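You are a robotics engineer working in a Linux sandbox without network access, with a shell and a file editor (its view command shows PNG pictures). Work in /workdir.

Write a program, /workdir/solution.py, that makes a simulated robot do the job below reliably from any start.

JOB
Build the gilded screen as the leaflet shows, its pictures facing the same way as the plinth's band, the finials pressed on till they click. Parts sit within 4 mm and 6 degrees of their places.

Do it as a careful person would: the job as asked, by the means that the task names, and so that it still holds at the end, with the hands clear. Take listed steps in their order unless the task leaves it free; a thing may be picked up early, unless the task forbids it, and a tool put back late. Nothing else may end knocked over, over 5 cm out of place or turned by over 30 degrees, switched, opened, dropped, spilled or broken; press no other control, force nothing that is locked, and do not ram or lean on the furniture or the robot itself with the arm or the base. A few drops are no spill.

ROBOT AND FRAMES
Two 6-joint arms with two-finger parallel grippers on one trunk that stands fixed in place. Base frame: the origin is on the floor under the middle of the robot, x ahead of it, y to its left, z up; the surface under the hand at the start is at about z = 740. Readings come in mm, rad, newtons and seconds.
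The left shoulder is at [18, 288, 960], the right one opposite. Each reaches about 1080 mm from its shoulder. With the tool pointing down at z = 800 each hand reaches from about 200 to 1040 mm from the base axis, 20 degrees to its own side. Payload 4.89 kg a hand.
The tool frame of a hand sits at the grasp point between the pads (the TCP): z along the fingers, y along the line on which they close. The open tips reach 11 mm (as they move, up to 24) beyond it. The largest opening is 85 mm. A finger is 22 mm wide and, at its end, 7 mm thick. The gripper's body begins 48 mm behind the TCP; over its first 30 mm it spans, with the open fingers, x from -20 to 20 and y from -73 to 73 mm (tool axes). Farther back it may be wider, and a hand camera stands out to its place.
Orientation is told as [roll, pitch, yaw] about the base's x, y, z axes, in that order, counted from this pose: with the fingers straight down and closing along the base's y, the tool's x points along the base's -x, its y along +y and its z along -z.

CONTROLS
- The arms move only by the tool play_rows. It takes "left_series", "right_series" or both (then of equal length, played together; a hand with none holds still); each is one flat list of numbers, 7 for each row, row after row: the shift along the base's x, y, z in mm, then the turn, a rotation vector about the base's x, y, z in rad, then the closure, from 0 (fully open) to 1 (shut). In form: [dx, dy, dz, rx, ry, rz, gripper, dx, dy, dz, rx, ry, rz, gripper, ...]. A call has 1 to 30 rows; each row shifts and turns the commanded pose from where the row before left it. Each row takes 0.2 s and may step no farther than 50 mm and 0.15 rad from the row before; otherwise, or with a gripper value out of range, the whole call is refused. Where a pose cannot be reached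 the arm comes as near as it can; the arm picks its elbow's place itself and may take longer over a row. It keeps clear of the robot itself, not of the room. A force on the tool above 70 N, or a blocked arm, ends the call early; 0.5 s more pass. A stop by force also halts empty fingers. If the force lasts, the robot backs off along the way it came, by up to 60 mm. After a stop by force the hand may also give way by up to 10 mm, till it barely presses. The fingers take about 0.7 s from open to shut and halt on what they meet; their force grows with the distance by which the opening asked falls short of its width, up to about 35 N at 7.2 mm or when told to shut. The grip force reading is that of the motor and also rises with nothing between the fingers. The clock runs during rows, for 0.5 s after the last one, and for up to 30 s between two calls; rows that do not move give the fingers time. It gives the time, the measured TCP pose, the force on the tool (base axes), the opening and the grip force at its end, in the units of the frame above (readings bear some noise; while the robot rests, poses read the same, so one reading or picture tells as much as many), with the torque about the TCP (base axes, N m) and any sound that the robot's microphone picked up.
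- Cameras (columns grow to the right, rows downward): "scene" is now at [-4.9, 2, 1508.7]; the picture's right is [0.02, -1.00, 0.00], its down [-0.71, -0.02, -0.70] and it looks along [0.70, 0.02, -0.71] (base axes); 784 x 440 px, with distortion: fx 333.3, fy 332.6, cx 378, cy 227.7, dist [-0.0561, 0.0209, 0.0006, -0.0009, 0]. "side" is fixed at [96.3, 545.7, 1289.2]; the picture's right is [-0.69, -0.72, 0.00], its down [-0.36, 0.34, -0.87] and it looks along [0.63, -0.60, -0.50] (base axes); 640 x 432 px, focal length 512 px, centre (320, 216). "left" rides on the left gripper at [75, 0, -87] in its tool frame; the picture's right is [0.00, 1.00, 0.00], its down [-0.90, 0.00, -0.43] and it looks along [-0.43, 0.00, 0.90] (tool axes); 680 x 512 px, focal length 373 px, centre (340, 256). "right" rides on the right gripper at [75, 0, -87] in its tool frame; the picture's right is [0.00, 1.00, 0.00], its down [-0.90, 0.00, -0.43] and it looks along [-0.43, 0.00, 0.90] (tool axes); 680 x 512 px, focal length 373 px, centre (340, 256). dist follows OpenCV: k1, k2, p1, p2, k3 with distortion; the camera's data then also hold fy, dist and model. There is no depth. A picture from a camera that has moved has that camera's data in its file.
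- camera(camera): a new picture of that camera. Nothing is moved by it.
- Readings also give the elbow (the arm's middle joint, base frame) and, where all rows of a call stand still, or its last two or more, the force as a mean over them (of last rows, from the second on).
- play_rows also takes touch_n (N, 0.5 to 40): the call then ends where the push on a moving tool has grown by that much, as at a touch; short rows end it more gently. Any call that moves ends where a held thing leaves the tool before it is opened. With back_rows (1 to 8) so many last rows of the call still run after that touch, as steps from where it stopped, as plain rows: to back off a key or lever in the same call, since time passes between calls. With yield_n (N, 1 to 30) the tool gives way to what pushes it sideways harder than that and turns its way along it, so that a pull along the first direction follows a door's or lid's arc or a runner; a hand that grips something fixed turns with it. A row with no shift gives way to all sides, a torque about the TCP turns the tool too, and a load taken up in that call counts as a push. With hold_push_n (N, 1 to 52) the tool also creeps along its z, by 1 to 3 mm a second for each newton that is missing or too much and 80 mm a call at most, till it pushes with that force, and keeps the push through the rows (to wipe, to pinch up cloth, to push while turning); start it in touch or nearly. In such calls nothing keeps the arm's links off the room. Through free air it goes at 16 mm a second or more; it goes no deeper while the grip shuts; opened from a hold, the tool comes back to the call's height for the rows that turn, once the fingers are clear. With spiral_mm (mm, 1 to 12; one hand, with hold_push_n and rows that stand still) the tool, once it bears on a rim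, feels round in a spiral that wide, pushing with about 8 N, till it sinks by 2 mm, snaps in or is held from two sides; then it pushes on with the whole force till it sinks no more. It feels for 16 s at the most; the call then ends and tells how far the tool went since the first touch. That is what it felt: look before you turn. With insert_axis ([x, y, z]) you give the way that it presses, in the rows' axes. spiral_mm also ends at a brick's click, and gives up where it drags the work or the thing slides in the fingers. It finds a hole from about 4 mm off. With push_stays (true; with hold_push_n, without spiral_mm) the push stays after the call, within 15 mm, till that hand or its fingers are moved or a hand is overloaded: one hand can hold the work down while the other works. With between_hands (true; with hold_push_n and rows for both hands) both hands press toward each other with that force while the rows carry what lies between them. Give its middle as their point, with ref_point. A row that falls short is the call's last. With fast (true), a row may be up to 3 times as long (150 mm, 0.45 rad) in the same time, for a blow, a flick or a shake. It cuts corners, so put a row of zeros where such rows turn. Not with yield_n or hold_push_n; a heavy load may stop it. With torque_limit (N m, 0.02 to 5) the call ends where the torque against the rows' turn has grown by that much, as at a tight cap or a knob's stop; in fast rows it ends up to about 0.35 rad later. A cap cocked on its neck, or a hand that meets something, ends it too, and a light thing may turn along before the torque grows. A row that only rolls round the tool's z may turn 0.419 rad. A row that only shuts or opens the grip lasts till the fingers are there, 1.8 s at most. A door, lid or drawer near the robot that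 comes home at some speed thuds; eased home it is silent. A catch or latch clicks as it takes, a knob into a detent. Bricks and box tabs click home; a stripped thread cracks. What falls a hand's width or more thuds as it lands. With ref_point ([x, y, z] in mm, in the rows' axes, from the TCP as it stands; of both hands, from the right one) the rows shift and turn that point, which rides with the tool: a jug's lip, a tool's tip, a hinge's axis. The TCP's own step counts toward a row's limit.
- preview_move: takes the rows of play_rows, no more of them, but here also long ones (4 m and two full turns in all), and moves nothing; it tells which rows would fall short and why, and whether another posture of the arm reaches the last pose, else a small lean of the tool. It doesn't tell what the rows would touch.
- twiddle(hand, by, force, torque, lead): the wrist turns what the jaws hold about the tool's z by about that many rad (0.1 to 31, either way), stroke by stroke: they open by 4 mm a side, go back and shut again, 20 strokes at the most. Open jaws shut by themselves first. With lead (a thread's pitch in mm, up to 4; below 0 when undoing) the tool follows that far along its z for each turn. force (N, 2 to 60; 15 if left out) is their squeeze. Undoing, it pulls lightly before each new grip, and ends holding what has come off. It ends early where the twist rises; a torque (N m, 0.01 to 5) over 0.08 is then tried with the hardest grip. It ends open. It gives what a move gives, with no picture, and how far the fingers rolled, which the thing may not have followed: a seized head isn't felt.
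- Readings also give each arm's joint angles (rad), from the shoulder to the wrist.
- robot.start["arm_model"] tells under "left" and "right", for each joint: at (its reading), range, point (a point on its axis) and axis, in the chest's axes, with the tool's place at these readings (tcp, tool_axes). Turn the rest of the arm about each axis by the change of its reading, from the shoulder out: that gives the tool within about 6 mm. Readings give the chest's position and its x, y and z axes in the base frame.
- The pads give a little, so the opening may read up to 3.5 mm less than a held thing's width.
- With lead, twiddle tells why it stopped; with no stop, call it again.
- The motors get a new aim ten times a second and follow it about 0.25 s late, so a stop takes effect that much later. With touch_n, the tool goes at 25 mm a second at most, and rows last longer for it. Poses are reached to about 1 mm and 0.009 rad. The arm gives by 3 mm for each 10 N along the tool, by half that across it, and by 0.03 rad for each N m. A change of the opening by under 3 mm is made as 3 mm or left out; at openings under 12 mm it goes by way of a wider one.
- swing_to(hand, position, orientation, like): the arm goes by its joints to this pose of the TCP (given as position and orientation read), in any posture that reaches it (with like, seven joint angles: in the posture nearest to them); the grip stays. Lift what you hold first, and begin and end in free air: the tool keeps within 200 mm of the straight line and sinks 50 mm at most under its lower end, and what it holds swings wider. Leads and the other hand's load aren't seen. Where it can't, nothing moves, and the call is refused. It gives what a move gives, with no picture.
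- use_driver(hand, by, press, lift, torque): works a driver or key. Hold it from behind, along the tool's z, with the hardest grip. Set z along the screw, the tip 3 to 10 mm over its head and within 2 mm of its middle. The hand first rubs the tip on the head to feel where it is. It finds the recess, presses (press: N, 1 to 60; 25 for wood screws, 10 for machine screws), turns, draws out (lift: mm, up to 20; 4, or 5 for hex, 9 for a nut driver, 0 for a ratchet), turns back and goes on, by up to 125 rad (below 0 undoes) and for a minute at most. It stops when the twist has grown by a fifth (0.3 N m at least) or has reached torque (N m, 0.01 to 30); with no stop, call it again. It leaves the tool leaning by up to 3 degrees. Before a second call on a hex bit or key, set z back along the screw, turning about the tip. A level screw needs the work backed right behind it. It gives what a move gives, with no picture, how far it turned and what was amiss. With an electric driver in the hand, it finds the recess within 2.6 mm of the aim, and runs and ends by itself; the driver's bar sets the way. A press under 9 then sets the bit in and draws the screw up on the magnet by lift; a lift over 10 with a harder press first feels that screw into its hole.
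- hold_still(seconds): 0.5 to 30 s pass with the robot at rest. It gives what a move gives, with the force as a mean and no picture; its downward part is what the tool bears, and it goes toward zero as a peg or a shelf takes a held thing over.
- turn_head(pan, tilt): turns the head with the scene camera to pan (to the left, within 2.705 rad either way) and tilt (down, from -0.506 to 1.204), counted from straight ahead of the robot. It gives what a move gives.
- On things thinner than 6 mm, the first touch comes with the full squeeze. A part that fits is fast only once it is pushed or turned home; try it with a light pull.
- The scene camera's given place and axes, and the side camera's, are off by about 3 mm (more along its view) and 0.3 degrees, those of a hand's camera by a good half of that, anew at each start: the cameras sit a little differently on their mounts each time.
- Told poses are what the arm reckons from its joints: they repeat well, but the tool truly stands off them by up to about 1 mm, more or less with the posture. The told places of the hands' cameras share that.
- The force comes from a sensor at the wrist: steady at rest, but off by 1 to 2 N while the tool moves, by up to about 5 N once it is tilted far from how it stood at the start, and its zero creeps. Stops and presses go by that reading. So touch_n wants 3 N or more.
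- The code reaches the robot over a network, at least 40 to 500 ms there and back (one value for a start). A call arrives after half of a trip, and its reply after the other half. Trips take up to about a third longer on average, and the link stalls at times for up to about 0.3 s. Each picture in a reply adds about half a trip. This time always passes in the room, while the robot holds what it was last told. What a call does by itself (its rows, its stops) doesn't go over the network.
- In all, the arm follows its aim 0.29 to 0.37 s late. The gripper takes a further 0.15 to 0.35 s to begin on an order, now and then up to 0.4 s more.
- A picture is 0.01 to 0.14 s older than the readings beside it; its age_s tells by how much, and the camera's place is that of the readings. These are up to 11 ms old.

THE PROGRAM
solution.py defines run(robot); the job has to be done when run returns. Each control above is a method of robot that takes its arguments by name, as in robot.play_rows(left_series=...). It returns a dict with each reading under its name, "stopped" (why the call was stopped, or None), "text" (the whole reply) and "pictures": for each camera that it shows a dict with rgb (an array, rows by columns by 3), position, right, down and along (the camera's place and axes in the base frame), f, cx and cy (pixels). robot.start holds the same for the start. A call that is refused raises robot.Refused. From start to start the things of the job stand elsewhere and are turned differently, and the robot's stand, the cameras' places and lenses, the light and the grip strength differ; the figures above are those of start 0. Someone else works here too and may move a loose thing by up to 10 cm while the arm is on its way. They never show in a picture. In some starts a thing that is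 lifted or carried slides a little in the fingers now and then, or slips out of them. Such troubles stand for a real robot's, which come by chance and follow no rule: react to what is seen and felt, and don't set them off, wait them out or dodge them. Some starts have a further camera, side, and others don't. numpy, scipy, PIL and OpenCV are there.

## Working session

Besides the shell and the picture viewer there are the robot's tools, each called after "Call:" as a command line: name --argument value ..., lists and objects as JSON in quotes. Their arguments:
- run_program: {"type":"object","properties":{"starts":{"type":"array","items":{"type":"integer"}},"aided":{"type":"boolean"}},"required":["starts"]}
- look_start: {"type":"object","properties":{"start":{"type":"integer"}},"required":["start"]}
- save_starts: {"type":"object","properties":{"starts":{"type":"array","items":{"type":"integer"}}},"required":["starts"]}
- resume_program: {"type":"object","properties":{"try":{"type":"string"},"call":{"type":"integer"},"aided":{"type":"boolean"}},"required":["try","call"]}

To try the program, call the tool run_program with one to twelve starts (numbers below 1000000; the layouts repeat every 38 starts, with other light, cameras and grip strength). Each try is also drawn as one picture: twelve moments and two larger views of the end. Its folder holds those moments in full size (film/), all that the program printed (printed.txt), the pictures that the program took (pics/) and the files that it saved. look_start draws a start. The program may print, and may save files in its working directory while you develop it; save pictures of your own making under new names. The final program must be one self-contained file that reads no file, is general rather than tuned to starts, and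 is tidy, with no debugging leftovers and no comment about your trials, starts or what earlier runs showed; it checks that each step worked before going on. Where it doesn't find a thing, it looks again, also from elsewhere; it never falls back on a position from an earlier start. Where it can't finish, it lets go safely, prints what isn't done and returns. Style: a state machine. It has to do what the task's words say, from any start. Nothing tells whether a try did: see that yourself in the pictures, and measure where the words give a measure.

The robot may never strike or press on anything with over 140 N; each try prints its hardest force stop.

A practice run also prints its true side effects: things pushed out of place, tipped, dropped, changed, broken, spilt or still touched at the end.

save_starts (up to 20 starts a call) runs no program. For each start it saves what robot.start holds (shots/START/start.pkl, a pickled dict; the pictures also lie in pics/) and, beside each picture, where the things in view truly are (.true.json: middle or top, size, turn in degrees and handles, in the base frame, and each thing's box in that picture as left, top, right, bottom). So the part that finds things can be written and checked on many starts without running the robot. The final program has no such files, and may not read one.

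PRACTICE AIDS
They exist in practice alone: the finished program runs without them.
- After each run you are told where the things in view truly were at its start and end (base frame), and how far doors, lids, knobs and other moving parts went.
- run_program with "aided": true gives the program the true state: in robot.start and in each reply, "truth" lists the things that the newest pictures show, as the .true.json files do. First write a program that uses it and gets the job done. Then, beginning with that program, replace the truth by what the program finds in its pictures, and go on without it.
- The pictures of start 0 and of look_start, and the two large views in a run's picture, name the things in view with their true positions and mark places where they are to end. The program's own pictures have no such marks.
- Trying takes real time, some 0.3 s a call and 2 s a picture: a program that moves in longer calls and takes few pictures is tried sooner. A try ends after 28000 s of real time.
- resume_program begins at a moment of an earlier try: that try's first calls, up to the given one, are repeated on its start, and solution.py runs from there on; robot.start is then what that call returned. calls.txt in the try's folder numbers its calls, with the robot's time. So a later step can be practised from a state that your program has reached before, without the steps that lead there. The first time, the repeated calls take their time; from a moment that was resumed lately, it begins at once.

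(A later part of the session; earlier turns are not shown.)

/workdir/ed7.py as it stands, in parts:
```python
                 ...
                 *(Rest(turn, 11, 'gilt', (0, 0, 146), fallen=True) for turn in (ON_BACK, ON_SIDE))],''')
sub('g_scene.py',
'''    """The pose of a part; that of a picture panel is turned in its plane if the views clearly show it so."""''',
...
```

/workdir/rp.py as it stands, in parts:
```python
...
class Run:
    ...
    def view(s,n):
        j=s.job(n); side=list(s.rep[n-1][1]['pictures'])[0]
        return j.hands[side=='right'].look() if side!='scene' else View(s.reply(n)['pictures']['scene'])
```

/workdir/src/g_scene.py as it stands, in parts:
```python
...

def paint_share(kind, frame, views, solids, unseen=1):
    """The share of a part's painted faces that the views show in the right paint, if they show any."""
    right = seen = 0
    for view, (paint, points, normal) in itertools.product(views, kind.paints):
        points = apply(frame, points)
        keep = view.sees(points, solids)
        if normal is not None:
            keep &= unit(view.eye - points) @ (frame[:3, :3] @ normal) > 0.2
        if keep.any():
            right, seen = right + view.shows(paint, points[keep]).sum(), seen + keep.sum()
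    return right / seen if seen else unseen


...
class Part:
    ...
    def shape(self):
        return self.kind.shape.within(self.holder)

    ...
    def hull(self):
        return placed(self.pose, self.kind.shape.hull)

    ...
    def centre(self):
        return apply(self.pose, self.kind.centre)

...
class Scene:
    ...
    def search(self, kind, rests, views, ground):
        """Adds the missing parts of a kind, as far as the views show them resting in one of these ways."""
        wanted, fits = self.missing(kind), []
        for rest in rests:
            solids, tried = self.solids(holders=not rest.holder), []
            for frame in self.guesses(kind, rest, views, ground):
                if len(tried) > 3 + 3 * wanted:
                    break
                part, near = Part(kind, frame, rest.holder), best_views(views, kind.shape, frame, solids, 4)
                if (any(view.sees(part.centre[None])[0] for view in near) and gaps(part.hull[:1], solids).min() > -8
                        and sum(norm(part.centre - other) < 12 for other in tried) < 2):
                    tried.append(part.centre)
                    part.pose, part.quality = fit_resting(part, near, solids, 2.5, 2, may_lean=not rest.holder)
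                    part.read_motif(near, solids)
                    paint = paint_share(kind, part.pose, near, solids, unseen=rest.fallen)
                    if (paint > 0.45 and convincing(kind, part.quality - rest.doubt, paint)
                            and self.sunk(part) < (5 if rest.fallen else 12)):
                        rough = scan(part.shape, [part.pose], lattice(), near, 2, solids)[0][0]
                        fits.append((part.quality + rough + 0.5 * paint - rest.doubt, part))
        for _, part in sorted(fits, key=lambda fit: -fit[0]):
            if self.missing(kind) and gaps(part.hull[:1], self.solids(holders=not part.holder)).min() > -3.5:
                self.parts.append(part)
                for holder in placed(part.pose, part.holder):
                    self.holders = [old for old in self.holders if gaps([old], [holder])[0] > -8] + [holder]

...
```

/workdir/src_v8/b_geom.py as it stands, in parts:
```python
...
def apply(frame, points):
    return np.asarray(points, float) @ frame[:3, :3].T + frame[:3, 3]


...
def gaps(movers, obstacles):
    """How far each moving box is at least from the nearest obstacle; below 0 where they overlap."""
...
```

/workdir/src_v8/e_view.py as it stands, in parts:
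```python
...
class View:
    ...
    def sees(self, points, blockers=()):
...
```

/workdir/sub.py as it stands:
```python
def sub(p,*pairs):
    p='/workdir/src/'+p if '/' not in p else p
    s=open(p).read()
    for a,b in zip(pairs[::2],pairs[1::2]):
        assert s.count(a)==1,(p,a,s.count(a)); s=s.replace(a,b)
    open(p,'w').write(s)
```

View /workdir/v/o.png

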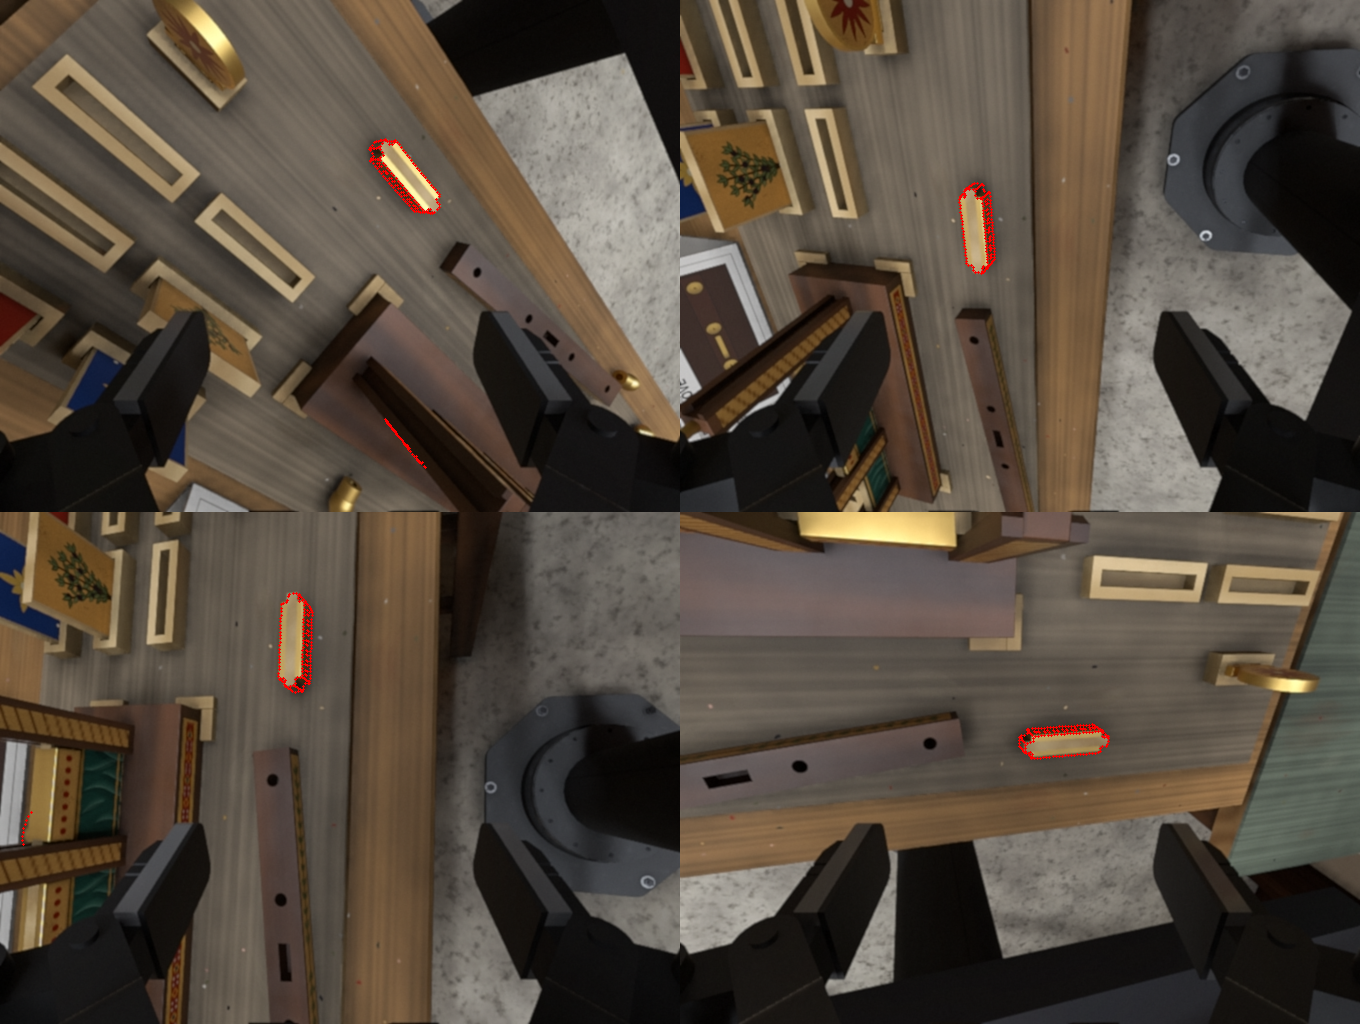

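```bash
cd /workdir && cat > /tmp/e.py <<'EOF'
from sub import sub
sub('g_scene.py','''def paint_share(kind''','''def well_shown(part, views, solids):
    """Whether one of the views shows the greater half of a part."""
    points = apply(part.pose, part.kind.shape.points)
    return any(view.sees(points, solids).mean() > 0.5 for view in views)


def paint_share(kind''',
'''                if (any(view.sees(part.centre[None])[0] for view in near) and gaps(part.hull[:1], solids).min() > -8
''','''                if (well_shown(part, near, solids if rest.fallen else []) and gaps(part.hull[:1], solids).min() > -8
''')
EOF
PYTHONPATH=. python /tmp/e.py; export OMP_NUM_THREADS=1; (timeout 3000 python t88.py 0 020 022 023 027 > /tmp/r0.txt 2>&1 &) ; (timeout 3000 python t88.py 1 020 022 023 027 > /tmp/r1.txt 2>&1 &); cat src/f_hand.py
```

```text
# ------------------------------------------------------------------ moving a hand

# The clearance kept by each box of a hand: palm, fingers, wrist with camera, arm.
MARGINS = np.array([4] + [0.8, 2, 3, 3] * 2 + [4] * 3 + [15] * 5)
# How far a hand stands back before it takes a part, how far once it is clear, and how much it opens to let go.
STANDOFF, CLEAR, RELEASE = 35.0, 70.0, 9.0
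# How far from the tool's axis a camera has its target, clear of the fingers.
AIM = 0.25
SIGHTS = np.array([heading(turn) * np.cos(dip) - Z * np.sin(dip)
                   for dip in (0.3, 0.55, 0.75, 0.98, 1.2, 1.45) for turn in np.arange(24) * np.pi / 12])
# How near the two grippers may come to each other.
HAND_GAP = 5.0
# The motors' aim moves in whole mm and in turns of this size.
TURN_STEP = np.radians(0.5)


class Trouble(Exception):
    """A step did not go as planned; the job looks again and makes a new plan."""


def back(tool, distance):
    return tool @ pose(-distance * Z)


def raised(frame, height):
    return shifted(frame, height * Z)


def apart(first, second):
    """How far two poses are from each other, with a turn counted as a way."""
    return norm(first[:3, 3] - second[:3, 3]) + 100 * norm(turn_between(first, second))


def on_grid(start, goal):
    """The pose nearest to a goal that whole steps of the motors' aim lead to."""
    turn = np.round(turn_between(start, goal) / TURN_STEP) * TURN_STEP
    return pose(start[:3, 3] + np.round(goal[:3, 3] - start[:3, 3]), pose(turn=turn)[:3, :3] @ start[:3, :3])


class Link:
    """Calls the robot's controls and keeps its newest readings."""

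    def __init__(self, robot):
        self.robot = robot
        self.readings = dict(robot.start)
        self.heard, self.popped = [], False

    def call(self, control, **arguments):
        try:
            reply = getattr(self.robot, control)(**arguments)
        except self.robot.Refused as refusal:
            raise Trouble(f'{control} was refused: {refusal}') from refusal
        self.readings.update(reply)
        self.heard.append(str(reply.get('heard')))
        self.popped |= 'pop' in self.heard[-1]
        return reply

    def clicked(self):
        return any('snap' in sound or 'click' in sound for sound in self.heard)


class Hand:
    """One arm with its gripper, its camera and the part that it holds."""

    def __init__(self, side, link):
        self.side, self.link = side, link
        start = link.readings
        self.arm = Arm(np.add(start['arm_model'][side]['point'][0], start['chest position']))
        self.home = facing((440, np.sign(self.arm.base[1]) * 590, 1100), -Z, Y)
        self.parked = self.boxes(self.home, WIDEST)
        self.asked = WIDEST
        self.tried = []
        self.correction, self.neutral = np.eye(4), NEUTRAL
        self.part, self.grip, self.bite = None, None, 0
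        self.by_touch = False
        self.other = None

    def reading(self, name):
        return np.array(self.link.readings[f'{self.side}_{name}'], float)

    @property
    def tool(self):
        turn = Rotation.from_euler('xyz', self.reading('orientation')).as_matrix()
        return pose(self.reading('position'), turn * (-1, 1, -1))

    @property
    def opening(self):
        return float(np.clip(self.reading('width'), 0, WIDEST))

    def boxes(self, tool, opening):
        return gripper_boxes(tool, opening) + self.arm.boxes(tool)

    def load(self, tool):
        return placed(tool @ self.grip, self.part.kind.shape.hull) if self.part else []

    def body(self):
        """Boxes round the arm and its load as they stand."""
        return self.boxes(self.tool, self.opening) + self.load(self.tool)

    def room(self, tool, opening, obstacles):
        """About how many mm the hand has to spare at a pose; below 0 where it can't stand.

        The other arm's home is always kept free.
        """
        spare = self.arm.spare(tool)
        if spare < 0:
            return spare
        return min(spare / 2, (gaps(self.boxes(tool, opening), obstacles + self.other.parked) - MARGINS).min())

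    def stretch(self, tool):
        """The cost of a pose near the end of the arm's reach; it has to be reached from above, too."""
        spare = self.arm.spare(raised(tool, 30))
        return 1.5 * max(1 - spare / 30, 0) if spare >= 0 else np.inf

    def wariness(self, tool):
        """The cost of a grasp for being like those that this hand has tried in vain."""
        return sum(2.5 * np.exp(-apart(tool, tried) / 60) for tried in self.tried)

    def least_room(self, tools, opening, obstacles):
        least = np.inf
        for tool in tools:
            least = min(least, self.room(tool, opening, obstacles))
            if least < 0:
                break
        return least

    def calibrate(self):
        """Finds how the camera sits off its told place, from the open finger pads in its picture."""
        view, pads, tool = View(self.picture()), pad_marks(self.opening), self.tool
        right, down, along = view.told[:3, :3].T
        found = scan(pads, [tool], lattice((right, 6, 0.5), (down, 6, 0.5), (along, 9, 1)), [view], 0.27)[0][1]
        rough = pose(view.told[:3, :3].T @ (tool[:3, 3] - found[:3, 3]))
        change, _ = adjust([(view, pads, (), lambda x: inverse(view.told @ rough @ nudge(x)) @ tool)],
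                           [3, 3, 3, 0.002, 0.002, 0.002], (3, 3, 2, 2, 1.5, 1.5))
        self.correction = rough @ nudge(change)

    def picture(self):
        return self.link.call('camera', camera=self.side)['pictures'][self.side]

    def look(self):
        blockers = self.other.boxes(self.other.tool, self.other.opening)
        return View(self.picture(), self.correction, placed(self.tool, finger_boxes(self.opening)),
                    blockers, self.neutral)

    def play(self, poses, **options):
        """Moves through poses, one to a row, and comes to rest; returns the last reply."""
        poses = [self.tool] + poses + (poses[-1:] or [self.tool])
        rows = [[*(b[:3, 3] - a[:3, 3]), *turn_between(a, b), 1 - self.asked / WIDEST]
                for a, b in zip(poses, poses[1:])]
        for batch in np.array_split(rows, 1 + (len(rows) - 1) // 30):
            reply = self.link.call('play_rows', **{f'{self.side}_series': batch.ravel().tolist()}, **options)
            if self.part and (self.opening < self.bite - 4.5 or 'left the tool' in str(reply['stopped'])):
                name, self.part = self.part.kind.name, None
                raise Trouble(f'the {name} slipped out of the {self.side} hand')
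            if reply['stopped']:
                break
        return reply

    def move(self, *goals, step=40.0, **options):
        """Goes straight from goal to goal through free air."""
        for goal in goals:
            reply = self.play(self.arm.path(self.tool, on_grid(self.tool, goal), step), **options)
            if reply['stopped'] or apart(self.tool, goal) > 15:
                self.by_touch = True
                self.give_up(goal, reply)
                raise Trouble(f'the {self.side} hand fell short of its goal')

    def give_up(self, goal, reply):
        """Returns how many mm a move fell short; the motors are kept from pushing on toward its goal."""
        short = self.tool[:3, 3] - goal[:3, 3]
        if norm(short) > 3 and not reply['stopped']:
            self.play(self.arm.path(self.tool, shifted(self.tool, short), 10))
        return norm(short)

    def aim(self, goal):
        """Brings the sole of the held part to where a goal has it, leaning a little if that helps."""
        sole = apply(self.grip, self.part.kind.sole)

        def offsets(tool):
            return apply(goal, sole) - apply(tool, sole)

        def miss(tool):
            return np.linalg.norm(offsets(tool) * (1, 1, 0.2), axis=1).max() + 15 * norm(turn_between(tool, goal))

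        for _ in range(3):
            leans = lattice((X, TURN_STEP, TURN_STEP), (Y, TURN_STEP, TURN_STEP))
            turned = [pose(turn=lean) @ on_grid(self.tool, goal) for lean in leans]
            best = min((on_grid(self.tool, shifted(tool, offsets(tool).mean(0))) for tool in turned), key=miss)
            if miss(self.tool) < miss(best) + 0.3:
                break
            self.move(best, step=4, touch_n=8)

    def feel(self, goal, force, step=4.0):
        """Goes toward a pose till the push has grown by force; returns how many mm are left."""
        way = self.arm.path(self.tool, on_grid(self.tool, goal), step, 0.04)
        return self.give_up(goal, self.play(way, touch_n=force))

    def open_to(self, opening):
        self.asked = float(np.clip(opening, 0, WIDEST))
        self.play([self.tool])

    def seize(self, part, grasp):
        """Moves in on a part by touch and shuts the fingers on it."""
        tool = part.pose @ grasp.tool
        self.move(back(tool, STANDOFF), step=8)
        if self.feel(tool, 5, step=3) > 2.5:
            raise Trouble(f'the fingers met something beside the {part.kind.name}')
        self.open_to(0)
        if abs(self.opening - grasp.width) > 3.5:
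            raise Trouble(f'the fingers closed to {self.opening:.0f} mm instead of {grasp.width:.0f} mm')
        self.part, self.grip, self.bite = part, inverse(grasp.tool), self.opening

    def regrip(self, held):
        """Notes the pose at which the held part is seen; how a finial is rolled doesn't matter."""
        if self.part.kind is FINIAL:
            held = facing(held[:3, 3], held[:3, 2], (self.tool @ self.grip)[:3, 1])
        self.grip = inverse(self.tool) @ held
        return held

    def let_go(self, width=None, lift=2.0):
        """Opens a little wider than the part is, rises, and draws back by touch as far as the arm allows."""
        self.part = None
        self.open_to((width or self.opening) + RELEASE)
        way = (back(raised(self.tool, lift), far) for far in np.linspace(0, CLEAR, 15))
        way = list(itertools.takewhile(lambda tool: self.arm.spare(tool) > -10, way))
        if self.play(way[:1] + way, touch_n=8)['stopped']:
            raise Trouble(f'the {self.side} hand caught on something as it drew back')

    def goes(self, goal, obstacles, roomy=False):
        """Goes to a pose round the obstacles and the other arm; tells whether there was a way.

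        A narrow way, if one is allowed, is gone slowly and by touch; so is any way after a mishap.
        """
        if apart(self.tool, goal) < 1:
            return True
        if self.room(goal, self.opening, self.other.body()) < 0:
            return False
        router = Router(self, goal, obstacles + self.other.body())
        chain = router.plain(0.1)
        if chain and not self.by_touch:
            self.move(*chain)
        elif chain or not roomy:
            chain = chain or router.plain(0.02) or router.winding(0.02) or router.plain(0) or router.winding(0)
            self.move(*chain or [], step=15, touch_n=12)
        return bool(chain)

    def spread(self, opening, obstacles):
        """Sets the empty fingers to an opening, at the nearest place where they have room for that."""
        if abs(opening - self.asked) < 1:
            return
        widths, others = np.linspace(self.opening, opening, 4), obstacles + self.other.body()
        places = (self.tool, back(self.tool, 50), raised(self.tool, 80), raised(self.tool, 160))
        self.travel(next((place for place in places if all(self.room(place, width, others) > 2 for width in widths)),
                         self.home), obstacles)
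        self.open_to(opening)

    def travel(self, goal, obstacles, opening=None):
        """Goes to a pose round the obstacles, with an opening; the other arm makes way where it has to."""
        if opening is not None:
            self.spread(opening, obstacles)
        if not self.goes(goal, obstacles):
            if self.other.part or apart(self.other.tool, self.other.home) < 20:
                raise Trouble(f'no free way for the {self.side} hand')
            if not (self.other.goes(self.other.home, obstacles) and self.goes(goal, obstacles)):
                raise Trouble(f'the other arm bars the way of the {self.side} hand')

    def viewpoints(self, target, distance, obstacles, cost, like):
        """Free poses that show a target from different sides, as (cost, pose), the best first.

        cost(eye) rates a place of the camera; the wrist is turned much as in the pose like.
        """
        eyes = target - distance * SIGHTS
        prices, waiting, given = [cost(eye) for eye in eyes], [], []
        for index in np.argsort(prices):
            waiting.sort(key=lambda entry: entry[0])
            while waiting and waiting[0][0] <= prices[index]:
                total, tool = waiting.pop(0)
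                if (all(apart(tool, other) > 100 for other in given)
                        and all(self.room(tool, opening, obstacles) > 12 for opening in (WIDEST, 40))):
                    given.append(tool)
                    yield total, tool
            level = facing(eyes[index], SIGHTS[index], np.cross(Z, SIGHTS[index]))
            for roll in np.arange(8) * np.pi / 4:
                tool = level @ spin(Z, roll) @ spin(Y, AIM) @ pose(-CAMERA)
                waiting.append((prices[index] + 0.1 * abs(self.arm.twist(tool) - self.arm.twist(like)), tool))

    def visit(self, viewpoints, obstacles):
        """Goes with open fingers to the first of some viewpoints that it can get to; tells whether it did."""
        self.spread(WIDEST, obstacles)
        return any(self.goes(tool, obstacles, roomy=True) for _, tool in itertools.islice(viewpoints, 4))


class Router:
    """Finds a chain of straight moves that takes a hand to a goal.

    The way keeps 10 mm clear; near an end that has less, the clearance grows by widening for each mm.
    """

    def __init__(self, hand, goal, obstacles):
        self.hand, self.obstacles, self.known = hand, obstacles, {}
        self.start, self.goal, self.opening = hand.tool, goal, hand.opening
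        self.ends = [(tool, min(self.room(tool), 2) - 1) for tool in (self.start, goal)]

    def room(self, tool):
        room, load = self.hand.room(tool, self.opening, self.obstacles), self.hand.load(tool)
        return min(room, gaps(load, self.obstacles).min()) if load else room

    def is_free(self, first, second, widening):
        key = first.tobytes(), second.tobytes(), widening
            self.known[key] = all(
                self.room(tool) >= min([10] + [least + widening * apart(tool, end) for end, least in self.ends])
                for tool in self.hand.arm.path(first, second, 15, 0.07))

    def escapes(self, tool, widening):
        """Short chains that lead from a pose toward free air."""
        homeward = unit((self.hand.arm.base - tool[:3, 3]) * (1, 1, 0))
        chains = [[tool]]
        for way in (Z, -tool[:3, 2], unit(Z + homeward), unit(Z - X)):
            steps = (shifted(tool, far * way) for far in (40, 90, 150, 220))
            chains += [[tool, step] for step in
                       itertools.takewhile(lambda step: self.is_free(tool, step, widening), steps)]
        return chains

    def plain(self, widening):
        """The shortest free chain by way of escapes and a place in mid-air, or None."""
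        halfway = self.hand.arm.path(self.start, self.goal, 20)
        halfway = halfway[len(halfway) // 2]
        middles = [[], [self.hand.home]] + [[pose((x, halfway[1, 3], z), halfway[:3, :3])]
                                            for x, z in ((480, 1000), (480, 1120), (620, 1080))]
        chains = [out + middle + into[::-1] for out, middle, into in itertools.product(
            self.escapes(self.start, widening), middles, self.escapes(self.goal, widening))]
        chains.sort(key=lambda chain: sum(30 + apart(a, b) for a, b in zip(chain, chain[1:])))
        return next((chain[1:] for chain in chains
                     if all(self.is_free(a, b, widening) for a, b in zip(chain, chain[1:]))), None)

    def winding(self, widening):
        """A free chain found by growing random branches from both ends till they meet, or None."""
        chance, trees = np.random.default_rng(0), ([[self.start]], [[self.goal]])
        for turn in range(600):
            own, other = trees[turn % 2], trees[1 - turn % 2]
            chain = max((own[index] for index in chance.integers(len(own), size=3)), key=lambda chain: chain[-1][2, 3])
            size = chance.uniform(0.2, 1)
            step = shifted(chain[-1], size * chance.normal((0, 0, 40), 30)) @ pose(turn=size * chance.normal(0, 0.2, 3))
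            if self.is_free(chain[-1], step, widening):
                own.append(chain + [step])
                nearest = min(other, key=lambda rival: apart(rival[-1], step))
                if self.is_free(step, nearest[-1], widening):
                    return (own[-1] + nearest[::-1] if turn % 2 == 0 else nearest + own[-1][::-1])[1:]
        return None
```

```bash
cd /workdir && cat src/d_arm.py src/h_plan.py
```

```text
# ------------------------------------------------------------------ the robot's build

WIDEST = 85.0
CAMERA = np.array([75.0, 0.0, -87.0])


def finger_tip(opening):
    """How far the finger tips reach beyond the TCP."""
    return np.sqrt(57.15 ** 2 - (opening / 2 - 6) ** 2) - 33


def finger_boxes(opening):
    """The fingers and their linkage, in the tool's frame."""
    pad, tip, outer = opening / 2, finger_tip(opening), 63 + opening / 8
    boxes = [box((-20, 20), (-outer, outer), (-90, -48))]
    for side in (-1, 1):
        boxes += [box((-11, 11), side * np.array([pad, pad + 7.5]), (tip - 38, tip)),
                  box((-8, 8), side * np.array([pad + 7, pad + 14]), (tip - 38, tip - 6)),
                  box((-17, 17), side * np.array([pad, pad + 32]), (tip - 55, tip - 36)),
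                  box((-20, 20), side * np.array([pad, (pad + 36 + outer) / 2]), (-60, tip - 54))]
    return boxes


HAND_BOXES = [box((-38, 38), (-38, 38), (-200, -97)), box((-56, 30), (-17, 17), (-128, -84)),
              box((30, 104), (-19, 19), (-135, -81))]


def gripper_boxes(tool, opening):
    return placed(tool, finger_boxes(opening) + HAND_BOXES)


def pad_marks(opening):
    """The lines on the finger pads by which a hand's camera is calibrated."""
    pad, tip = opening / 2 + 0.4, finger_tip(opening)
    marks = []
    for side in (-1, 1):
        marks += [line((x, side * (pad + y), tip - 35.5), (x, side * (pad + y), tip - 5), 1.5)
                  for x, y in ((-10.9, 0), (11, 1.3), (11, 6.6))]
        marks += [line((-6, side * pad, tip), (6, side * pad, tip), 1.5),
                  line((-9, side * pad, tip - 37.5), (9, side * pad, tip - 37.5), 2),
                  line((11, side * (pad + 1.8), tip - 37.5), (11, side * (pad + 6.1), tip - 37.5), 0.7)]
    return Shape(marks=marks)


def link(start, end, across, radius):
    """A box round one link of an arm."""
    frame = facing((start + end) / 2, unit(end - start), across)
    return frame, np.array([radius, radius, norm(end - start) / 2 + radius])


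class Arm:
    """Where the links of one arm stand for a pose of its tool, with the elbow up."""

    UPPER, FORE, WRIST, HAND, OFFSET = 425.0, 392.0, 100.0, 242.0, 134.0
    BEND = 4.74

    def __init__(self, base):
        self.base = base
        self.offset = -np.sign(base[1]) * self.OFFSET

    def wrist(self, position, along):
        """The wrist's centre, the axis of the elbow, and the tool's x when it is not twisted."""
        centre = position - self.HAND * along
        x, y, _ = centre - self.base
        across = heading(np.arctan2(y, x) - np.arcsin(self.offset / max(np.hypot(x, y), 150)) + QUARTER)
        return centre, across, unit(cross(across, along))

    def twist(self, tool):
        _, _, zero = self.wrist(tool[:3, 3], tool[:3, 2])
        return np.arctan2(-zero @ tool[:3, 1], zero @ tool[:3, 0])

    def forearm(self, centre, across, zero):
        """The two ends of the forearm: at the elbow and at the wrist."""
        end = centre + self.WRIST * zero - self.offset * across
        reach, ahead = norm(end - self.base), unit(end - self.base)
        foot = min((self.UPPER ** 2 - self.FORE ** 2 + reach ** 2) / (2 * reach), self.UPPER)
        return self.base + foot * ahead + np.sqrt(self.UPPER ** 2 - foot ** 2) * cross(ahead, across), end

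    def spare(self, tool):
        """About how many mm the pose lies inside what the arm reaches in this posture."""
        centre, across, zero = self.wrist(tool[:3, 3], tool[:3, 2])
        elbow, end = self.forearm(centre, across, zero)
        reach, ahead = norm(end - self.base), cross(across, Z)
        bend = (QUARTER + np.arctan2(elbow[2] - end[2], (end - elbow) @ ahead)
                + np.arctan2(-zero[2], -zero @ ahead))
        return min(self.UPPER + self.FORE - 6 - reach, reach - 260, centre[0] - 240, 500 * (self.BEND - bend),
                   300 * (2.98 - abs(self.twist(tool))), 600 * (0.85 - abs(across @ tool[:3, 2])),
                   300 * (0.3 - tool[2, 2]))

    def boxes(self, tool):
        centre, across, zero = self.wrist(tool[:3, 3], tool[:3, 2])
        elbow, end = self.forearm(centre, across, zero)
        knuckle, aside = centre + self.WRIST * zero, self.offset * across
        return [link(centre, centre + 30 * tool[:3, 2], zero, 44), link(centre, knuckle, across, 44),
                link(knuckle, end, zero, 44), link(elbow, end, across, 48),
                link(self.base + aside, elbow + aside, across, 62)]

    def path(self, start, goal, step, turn=0.13):
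        """Poses on a straight line, turning the way that keeps the wrist within its range."""
        swing = unit(np.cross(start[:3, 2], goal[:3, 2])) * angle_between(start[:3, 2], goal[:3, 2])
        first, last = self.twist(start), self.twist(goal)
        count = 1 + int(norm(goal[:3, 3] - start[:3, 3]) / step)
        while True:
            poses = [start]
            for share in np.arange(1, count + 1) / count:
                position = start[:3, 3] + share * (goal[:3, 3] - start[:3, 3])
                along = pose(turn=share * swing)[:3, :3] @ start[:3, 2]
                zero = self.wrist(position, along)[2]
                poses.append(facing(position, along, cross(along, zero))
                             @ spin(Z, first + share * (last - first)))
            most = max(norm(turn_between(a, b)) for a, b in zip(poses, poses[1:]))
            if most <= turn or count > 150:
                return poses[1:]
            count = int(count * most / turn) + 1


# ------------------------------------------------------------------ choosing grasps

HOVER = 12.0
# Where no grasp has room, the fingers may feel their way in with so much less clearance.
SQUEEZE = 3.0
COST_LIMIT = 12.0


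def tight(room):
    """The cost of having only so many mm to spare."""
    return 2 / (1 + room) if room >= 0 else np.inf


def lean_costs(tools):
    """The cost of leaning the tool; one that points upward is ruled out."""
    down = -tools[..., 2, 2]
    return np.where(down > -0.1, 0.6 * np.arccos(np.clip(down, -1, 1)) ** 2, np.inf)


def unlike(options, most):
    """The cheapest of some (cost, leg, ...), no two of them with much the same grasp."""
    kept = []
    for option in sorted((option for option in options if option[0] < np.inf), key=lambda option: option[0]):
        hand, tool = option[1].hand, option[1].grasp.tool
        rivals = [leg.grasp.tool for _, leg, *_ in kept if leg.hand is hand]
        if len(rivals) < most and all(apart(tool, rival) > 30 or norm((tool - rival)[:3, 3]) > 12 for rival in rivals):
            kept.append(option)
    return kept


class Leg:
    """One hand's share in moving a part: its grasp, and how far it opens to take the part.

    A hand that gets the part from the other one meets it at the part's pose meeting.
    """

    def __init__(self, hand, grasp, opening=None, squeeze=0):
        self.hand, self.grasp, self.opening, self.squeeze = hand, grasp, opening, squeeze
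        self.meeting = None


class Plan:
    """How a part gets into a slot.

    legs:  the hands that hold it in turn
    twin:  the turn with which the part goes into its seat; None if it is only laid down elsewhere
    sink:  how far above the seat it is let go
    """

    def __init__(self, cost, part, slot, legs, twin, sink):
        self.cost, self.part, self.slot, self.legs = cost, part, slot, legs
        self.twin, self.sink = twin, sink


class Planner:
    """Weighs the ways to bring one part into one slot."""

    def __init__(self, hands, scene, part, slot, squeeze=0):
        self.hands, self.scene, self.part, self.slot = hands, scene, part, slot
        self.kind, self.obstacles, self.squeeze = part.kind, scene.obstacles(part), squeeze
        self.neighbours = [(middle, half - squeeze) for middle, half in self.obstacles]
        self.rest, self.seat = scene.settled(part), scene.jig @ slot.seat
        self.tools = np.array([grasp.tool for grasp in self.kind.grasps])
        self.costs = np.array([grasp.cost for grasp in self.kind.grasps])
        self.pick_costs = self.costs + lean_costs(self.rest @ self.tools)

    def seat_costs(self, tools):
        """The cost of each tool's lean at the seat, and of a camera that sees the joint from too high."""
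        tools = self.seat @ tools
        sight = tools[..., :3, :3] @ CAMERA + tools[..., :3, 3] - apply(self.scene.jig, self.slot.joint)
        return lean_costs(tools) + 0.8 * np.maximum(unit(sight)[..., 2] - 0.5, 0)

    def take(self, hand, grasp):
        """The cost of picking the part up with a grasp, and the leg that does it."""
        tool, around = self.rest @ grasp.tool, self.neighbours + placed(self.rest, self.kind.shape.hull)
        room = hand.room(tool, grasp.width, self.neighbours)
        if room >= 0 and hand.room(raised(tool, 40), grasp.width, self.neighbours) >= 0:
            for extra, cost in ((22, 0), (14, 0.4), (9, 1.0), (5, 2.0)):
                opening = min(grasp.width + extra, WIDEST)
                way = hand.least_room([back(tool, far) for far in (0, 12, STANDOFF, CLEAR)], opening, around)
                if way >= 0:
                    cost += hand.stretch(back(tool, STANDOFF)) + hand.wariness(tool)
                    return cost + tight(room) + tight(way), Leg(hand, grasp, opening, self.squeeze)
        return np.inf, None

    def put(self, hand, grasp, twin):
        """The cost of setting the part in with a grasp, and how far it then has to sink by itself."""
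        tool, top = self.seat @ twin @ grasp.tool, self.kind.stroke + HOVER
        opening = min(grasp.width + RELEASE, WIDEST)
        if hand.room(raised(tool, top), grasp.width, self.obstacles) < 0:
            return np.inf, None
        for sink in range(0, self.kind.sinks + 1, 2):
            low = raised(tool, sink)
            if hand.room(low, opening, self.obstacles) >= (1 if sink else 0):
                down = [raised(tool, height) for height in np.linspace(sink, top, 5)]
                away = [back(low, far) for far in (0, 15, STANDOFF, CLEAR)]
                seated = self.obstacles + placed(self.seat, self.kind.shape.hull)
                room = min(hand.least_room(down, grasp.width, self.obstacles), hand.least_room(away, opening, seated))
                return 0.06 * sink + 2 * tight(room) + hand.stretch(raised(tool, top)), sink
        return np.inf, None

    def direct(self, limit):
        """The best plan under a cost limit by which one hand takes the part and sets it in, or None."""
        twins, best = self.kind.twins, None
        costs = self.pick_costs[:, None] + self.seat_costs(np.array(twins) @ self.tools[:, None])
        for index in np.argsort(costs.min(1)):
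            if costs[index].min() + 0.6 >= limit:
                break
            for hand in self.hands:
                taking, leg = self.take(hand, self.kind.grasps[index])
                for turn in np.argsort(costs[index]):
                    cost = costs[index, turn] + taking
                    if cost + 0.6 >= limit:
                        break
                    putting, sink = self.put(hand, leg.grasp, twins[turn])
                    if cost + putting < limit:
                        limit = cost + putting
                        best = Plan(limit, self.part, self.slot, [leg], twins[turn], sink)
        return best

    def from_hand(self, hand):
        """The best plan for the part as a hand now holds it, or None."""
        leg, plans = Leg(hand, Grasp(inverse(hand.grip), hand.opening, 0)), []
        for twin in self.kind.twins:
            cost, sink = self.put(hand, leg.grasp, twin)
            cost += self.seat_costs(twin @ leg.grasp.tool)
            if cost < np.inf:
                plans.append(Plan(cost, self.part, self.slot, [leg], twin, sink))
        return min(plans, key=lambda plan: plan.cost) if plans else self.relay([(0, [leg])])

    def starts(self):
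        """Some good ways to pick the part up, as (cost, legs), the best first."""
        options = [(cost + taking, leg)
                   for grasp, cost in zip(self.kind.grasps, self.pick_costs) if cost < 9
                   for hand in self.hands for taking, leg in [self.take(hand, grasp)]]
        return [(cost, [leg]) for cost, leg in unlike(options, 12)]

    def aside(self):
        """A plan that only takes the part out of a tight spot, or None."""
        return next((Plan(cost, self.part, self.slot, legs, None, 0) for cost, legs in self.starts), None)

    def relay(self, starts):
        """The best plan that goes on from one of some (cost, legs) with one or two hand-overs, or None."""
        if not starts or self.kind is FINIAL:
            return None
        options = [(cost + putting, Leg(hand, grasp), sink)
                   for grasp, cost in zip(self.kind.grasps, self.costs + self.seat_costs(self.tools)) if cost < 4
                   for hand in self.hands for putting, sink in [self.put(hand, grasp, UPRIGHT)]]
        ends = [(cost, leg.hand, Grasp(inverse(twin) @ leg.grasp.tool, leg.grasp.width, 0), twin, sink)
                for cost, leg, sink in unlike(options, 20) for twin in self.kind.twins]
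        return self.last_pass(starts, ends) or self.last_pass(self.middle_pass(starts), ends)

    def middle_pass(self, starts):
        """Some good ways to go on from the best starts with a hand-over, as (cost, legs)."""
        grasps = [grasp for grasp in self.kind.grasps if grasp.cost < 2.3]
        options = [(cost + grasp.cost + passing, leg, legs)
                   for cost, legs in starts[:3] for grasp in grasps[::1 + len(grasps) // 400]
                   for passing, leg in [self.pass_on(legs[-1], grasp)]]
        return [(cost, legs + [leg]) for cost, leg, legs in unlike(options, 20)]

    def last_pass(self, starts, ends):
        """The best plan that joins a start to a grasp that can set the part in, or None."""
        pairs = [(first + last, legs, grasp, twin, sink) for first, legs in starts
                 for last, hand, grasp, twin, sink in ends if hand is not legs[-1].hand]
        best = None
        for cost, legs, grasp, twin, sink in sorted(pairs, key=lambda pair: pair[0]):
            if best and cost + 1 >= best.cost:
                break
            passing, leg = self.pass_on(legs[-1], grasp)
            if cost + passing < (best.cost if best else np.inf):
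                best = Plan(cost + passing, self.part, self.slot, legs + [leg], twin, sink)
        return best

    def pass_on(self, giver, grasp):
        """The cost of passing the part to a grasp of the other hand, and the leg of that hand."""
        taker, room = Leg(giver.hand.other, grasp, min(grasp.width + 18, WIDEST)), np.inf
        for mover, opening, holder in ((taker, taker.opening, giver), (giver, giver.grasp.width + RELEASE, taker)):
            holding = gripper_boxes(holder.grasp.tool, holder.grasp.width)
            for far in (0, 15, STANDOFF, CLEAR):
                moving = gripper_boxes(back(mover.grasp.tool, far), opening)
                room = min(room, gaps(moving, holding).min() - HAND_GAP)
                if room < 0 or gaps(moving, self.kind.shape.hull).min() < 2:
                    return np.inf, None
        for meeting in self.meetings(giver, taker):
            if all(self.meeting_room(meeting, *legs) >= 0 for legs in ((taker, giver), (giver, taker))):
                taker.meeting = meeting
                return 1 + 3 * tight(room), taker
        return np.inf, None

    def meetings(self, *legs):
        """Poses of the part over the board at which each hand comes from its own side, the best first."""
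        left, right = (apply(leg.grasp.tool, (20, 0, -200)) for leg in sorted(legs, key=lambda leg: leg.hand.side))
        frame = facing(self.kind.centre, unit(left - right), self.kind.centre - (left + right) / 2)
        x, _, z = self.scene.jig[:3, 3]
        for height, dip, yaw, roll in itertools.product((130, 210, 290), (0.4, 0, 0.9, 1.4), (0, 0.4, -0.4),
                                                        (0, 0.4, -0.4)):
            place = (np.clip(x - 110, 520, 620), 0, z + height)
            turn = spin(Z, yaw) @ spin(Y, -dip) @ spin(X, roll) @ facing(0 * X, Y, -Z)
            yield pose(place) @ turn @ inverse(frame)

    def meeting_room(self, meeting, mover, holder):
        """How many mm one hand has to spare where it meets the other, and on its way there."""
        tools = [back(meeting @ mover.grasp.tool, far) for far in (0, CLEAR)]
        other = holder.hand.boxes(meeting @ holder.grasp.tool, holder.grasp.width)
        room = mover.hand.least_room(tools, WIDEST, self.obstacles) - 12
        if room < 0:
            return room
        arms = [solid for tool in tools for solid in mover.hand.arm.boxes(tool)]
        return min(room, gaps(arms, other).min() - 20, gaps(placed(meeting, self.kind.shape.hull), self.obstacles).min() - 20)


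def best_plan(planners):
    """The plan for the first slot that has one, given each slot's planners; else one that moves a part aside."""
    for rivals in planners:
        plan = None
        for planner in rivals:
            plan = planner.direct(plan.cost if plan else COST_LIMIT) or plan
        for planner in rivals:
            plan = plan or planner.relay(planner.starts)
        if plan:
            return plan
    return next(filter(None, (planner.aside() for rivals in planners for planner in rivals)), None)


def resting_pose(hand, scene):
    """A pose of the tool at which its part lies on a free spot, steadily if that can be."""
    kind, obstacles = hand.part.kind, scene.obstacles()
    steady = [rest.frame @ twin @ inverse(hand.grip) for rest in kind.rests if not rest.holder for twin in kind.twins]
    turns = sorted(steady, key=lambda tool: tool[2, 2])[:2] + [facing(0 * X, -Z, Y), facing(0 * X, unit(X - Z), Y)]
    for turn, spot, yaw in itertools.product(turns, scene.free_spots()[:20], (0, 1, -1, 2, -2, 3, -3, 4)):
        tool = pose(spot, yaw * np.pi / 4 * Z) @ pose(turn=turn[:3, :3])
        tips = corners(placed(tool, finger_boxes(hand.opening)))
        tool = raised(tool, spot[2] - np.vstack([apply(tool @ hand.grip, kind.shape.points), tips])[:, 2].min())
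        above = raised(tool, 20)
        if min(hand.least_room([above, back(above, CLEAR)], WIDEST, obstacles), gaps(hand.load(above), obstacles).min()) > 12:
            return tool
    raise Trouble('there is no free spot')


def pressing_pose(hands, point, depth, obstacles):
    """The hand and pose with which one shut finger's end best presses a point down by depth."""
    options = []
    for hand, lean, yaw in itertools.product(hands, (0, 0.15, 0.3), np.arange(4) * QUARTER):
        along = np.sin(lean) * unit((point - hand.arm.base) * (1, 1, 0)) - np.cos(lean) * Z
        tool = facing(point, along, heading(yaw)) @ pose((0, -3.75, -finger_tip(0)))
        room = hand.least_room([raised(tool, STANDOFF), tool, raised(tool, -depth)], 0, obstacles)
        options.append((min(room, 10) - 10 * lean - abs(hand.arm.twist(tool)), hand, tool, room))
    _, hand, tool, room = max(options, key=lambda option: option[0])
    if room < -2:
        raise Trouble('no hand can come down on the part')
    return hand, tool
```

```bash
cd /workdir && sleep 560; cat /tmp/r0.txt /tmp/r1.txt | grep -c same; cat /tmp/r0.txt /tmp/r1.txt | grep -v same; pgrep -f t88.py
```

```text
105
022 123 61 post NEW [('post', ([-151., -215.,  -20.]), (0.63), False)] GONE []
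023 123 335 rail NEW [] GONE [('crest', [-73.0, -348.0, 13.0], 0.4)]
027 179 698 star panel NEW [('star panel', ([-97., 202.,  10.]), (0.55), False)] GONE []
022 124 379 post NEW [] GONE [('rail', [373.0, 275.0, -32.0], 0.58), ('rail', [-11.0, 413.0, -17.0], 0.42), ('rail', [-3.0, 266.0, -20.0], 0.59), ('finial', [-119.0, 381.0, -18.0], 0.6), ('finial', [80.0, 181.0, -20.0], 0.64), ('finial', [-91.0, 188.0, -19.0], 0.6)]
027 171 800 crest NEW [('crest', ([ -68., -299.,    2.]), (0.65), False)] GONE []
027 171 936 crest NEW [('crest', ([-117.,  -41.,   -7.]), (0.51), False)] GONE []
027 173 664 crest NEW [('crest', ([ -61., -193.,   -5.]), (0.58), False)] GONE []
027 175 309 green panel NEW [('green panel', ([ -51., -223.,  -26.]), (0.78), False)] GONE [('green panel', [-52.0, -232.0, -1.0], 0.45)]
027 175 324 green panel NEW [('green panel', ([ -51., -223.,  -27.]), (0.77), False)] GONE [('green panel', [-49.0, -234.0, -2.0], 0.42)]
027 175 338 green panel NEW [('green panel', ([ -51., -223.,  -27.]), (0.75), False)] GONE [('green panel', [-47.0, -217.0, -4.0], 0.41)]
027 175 401 green panel NEW [('green panel', ([ -50., -222.,  -27.]), (0.77), False)] GONE [('green panel', [-49.0, -217.0, -1.0], 0.45)]
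027 175 431 green panel NEW [('green panel', ([ -49., -235.,   -1.]), (0.42), True)] GONE [('green panel', [-49.0, -217.0, -1.0], 0.44)]
027 175 494 green panel NEW [('green panel', ([ -46., -226.,   -3.]), (0.38), True)] GONE []
```

```bash
cd /workdir && export OMP_NUM_THREADS=1; python t89.py 022_start123:post:61; cp v/o.png v/o1.png; python t89.py 027_start179:star:698; cp v/o.png v/o2.png
```

```text
['  search post False [([80.0, 305.0, 62.0], 0.68), ([80.0, 360.0, 62.0], 0.63), ([80.0, 250.0, 62.0], 0.62)] 0s', '  search post False [([80.0, 305.0, 62.0], 0.68), ([80.0, 360.0, 62.0], 0.63), ([80.0, 250.0, 62.0], 0.62)] 0s', '  search post True [([80.0, 305.0, 62.0], 0.68), ([80.0, 360.0, 62.0], 0.63), ([80.0, 250.0, 62.0], 0.62)] 2s']
lost post [ 80.1 194.2  61.9] mid [-156. -137.  -96.]
  cand rest 3 [-151. -215.  -20.] q 0.63 paint 0.90 pts [387, 369, 362, 361] of 389 sunk 0.7 rough 0.78
  cand rest 3 [-151. -215.  -20.] q 0.63 paint 0.90 pts [387, 369, 362, 361] of 389 sunk 0.6 rough 0.78
gone []
post [-151. -215.  -20.] 0.63 False
['  search star panel False [] 0s', '  search star panel False [] 0s', '  search star panel True [] 1s']
lost star panel [-128.3 -238.9    2.5] mid [-87. 160. -70.]
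  cand rest 0 [-97. 202.  10.] q 0.55 paint 1.00 pts [151, 199, 150, 197] of 153 sunk 0.4 rough 0.85
  cand rest 0 [-97. 202.  10.] q 0.55 paint 1.00 pts [150, 197, 151, 199] of 153 sunk 0.4 rough 0.85
  cand rest 1 [-99. 202.   8.] q 0.41 paint 0.88 pts [150, 148, 199, 196] of 153 sunk 3.7 rough 0.81
  cand rest 1 [-99. 202.   8.] q 0.41 paint 0.88 pts [148, 150, 196, 199] of 153 sunk 3.7 rough 0.81
gone []
star panel [-97. 202.  10.] 0.55 False
```

View /workdir/v/o1.png

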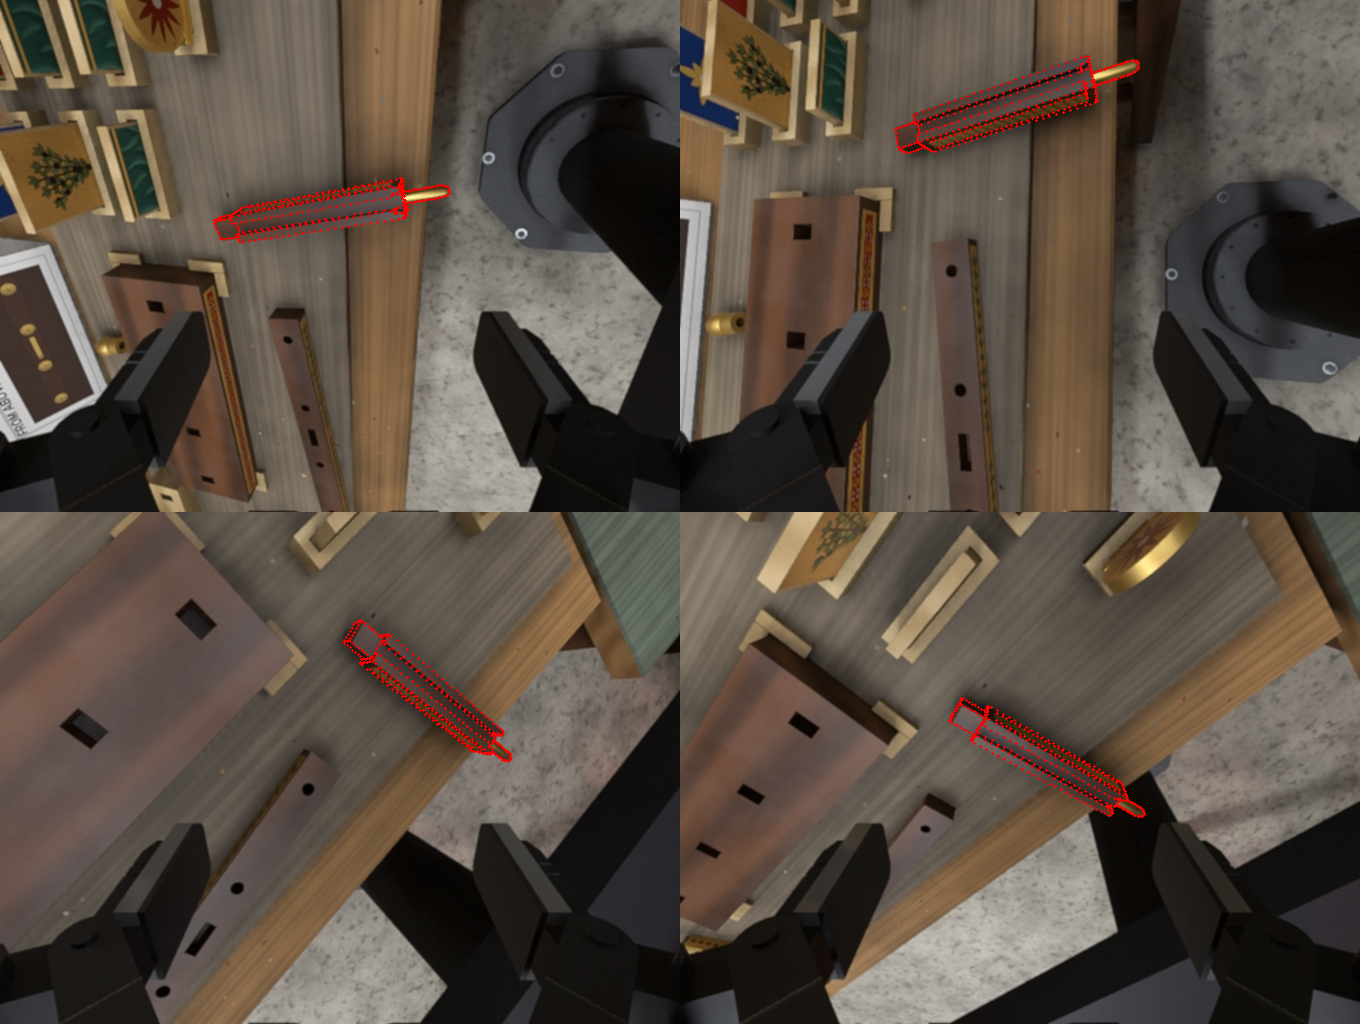

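View /workdir/v/o2.png

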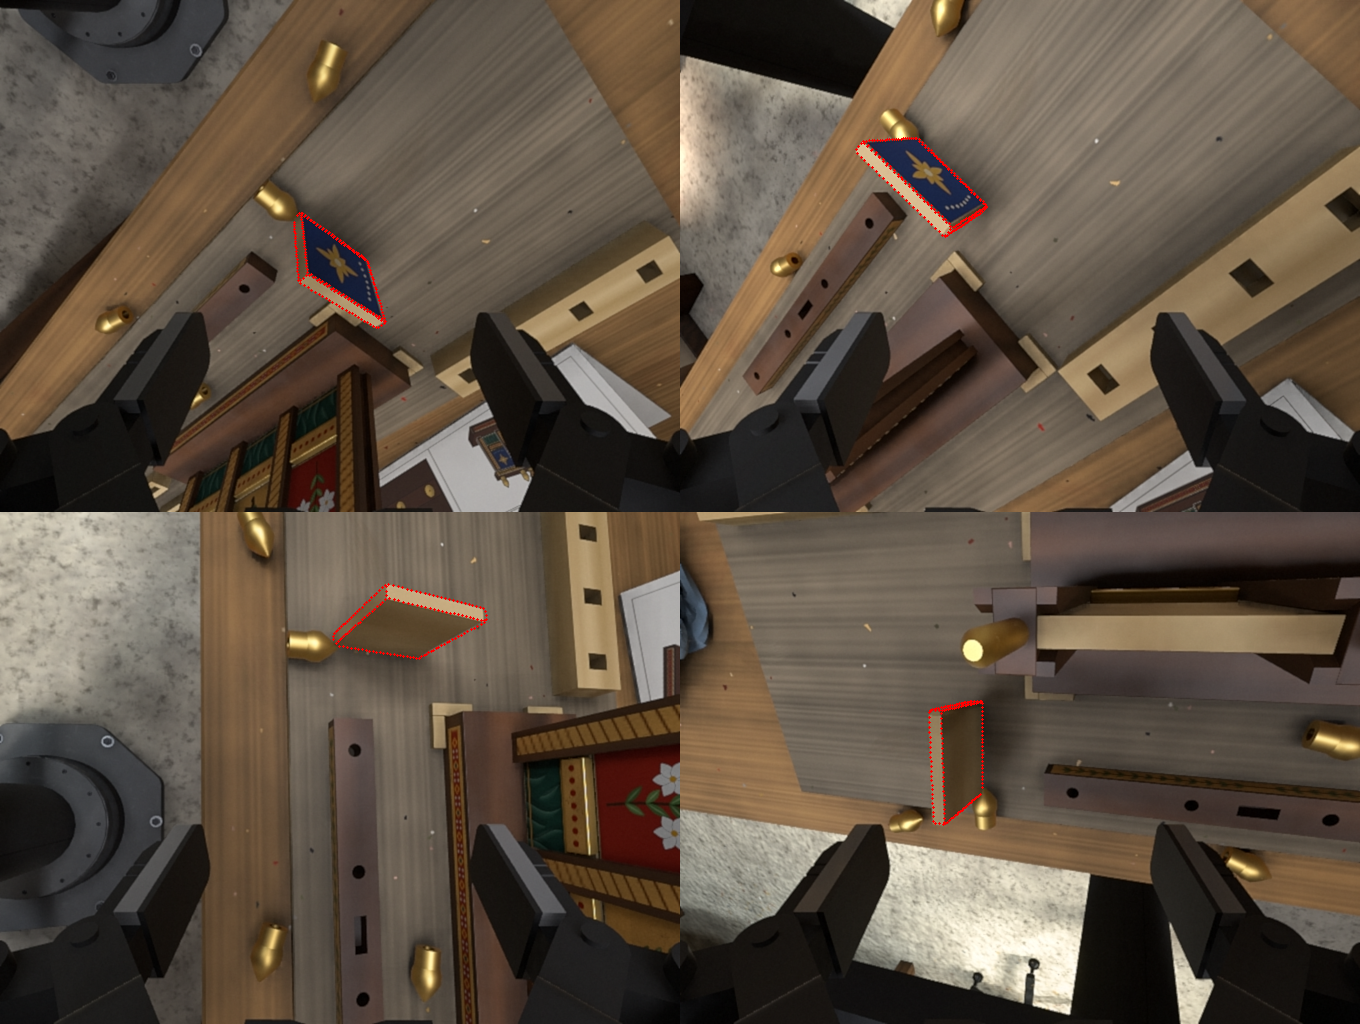

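```bash
cd /workdir && cp -r src src_v9 && awk 'length>120 {print FILENAME": "FNR": "length": "$0}' src/[a-y]_*.py; python -m pyflakes --version 2>&1 | head -1
```

```text
src/d_parts.py: 230: 121:     shape = Shape([box((-4.5, 4.5), (-20, 20), (0, 7.5)), tenon], [Lathe([(-4, 0), (-4, 25), (4, 25), (4, 0)], sun, 60)],
src/h_plan.py: 212: 126:         return min(room, gaps(arms, other).min() - 20, gaps(placed(meeting, self.kind.shape.hull), self.obstacles).min() - 20)
src/h_plan.py: 238: 126:         if min(hand.least_room([above, back(above, CLEAR)], WIDEST, obstacles), gaps(hand.load(above), obstacles).min()) > 12:
src/j_job.py: 92: 122:                           target, distance + farther, obstacles, lambda eye: 4 * angle_between(unit(target - eye), sight),
src/j_job.py: 383: 122:         shots = self.look_from([(middle, unit(X + aside * Y - 0.6 * Z), 200 + slot.kind.radius) for aside in (-0.5, 0.5)])
python3.13: No module named pyflakes
```

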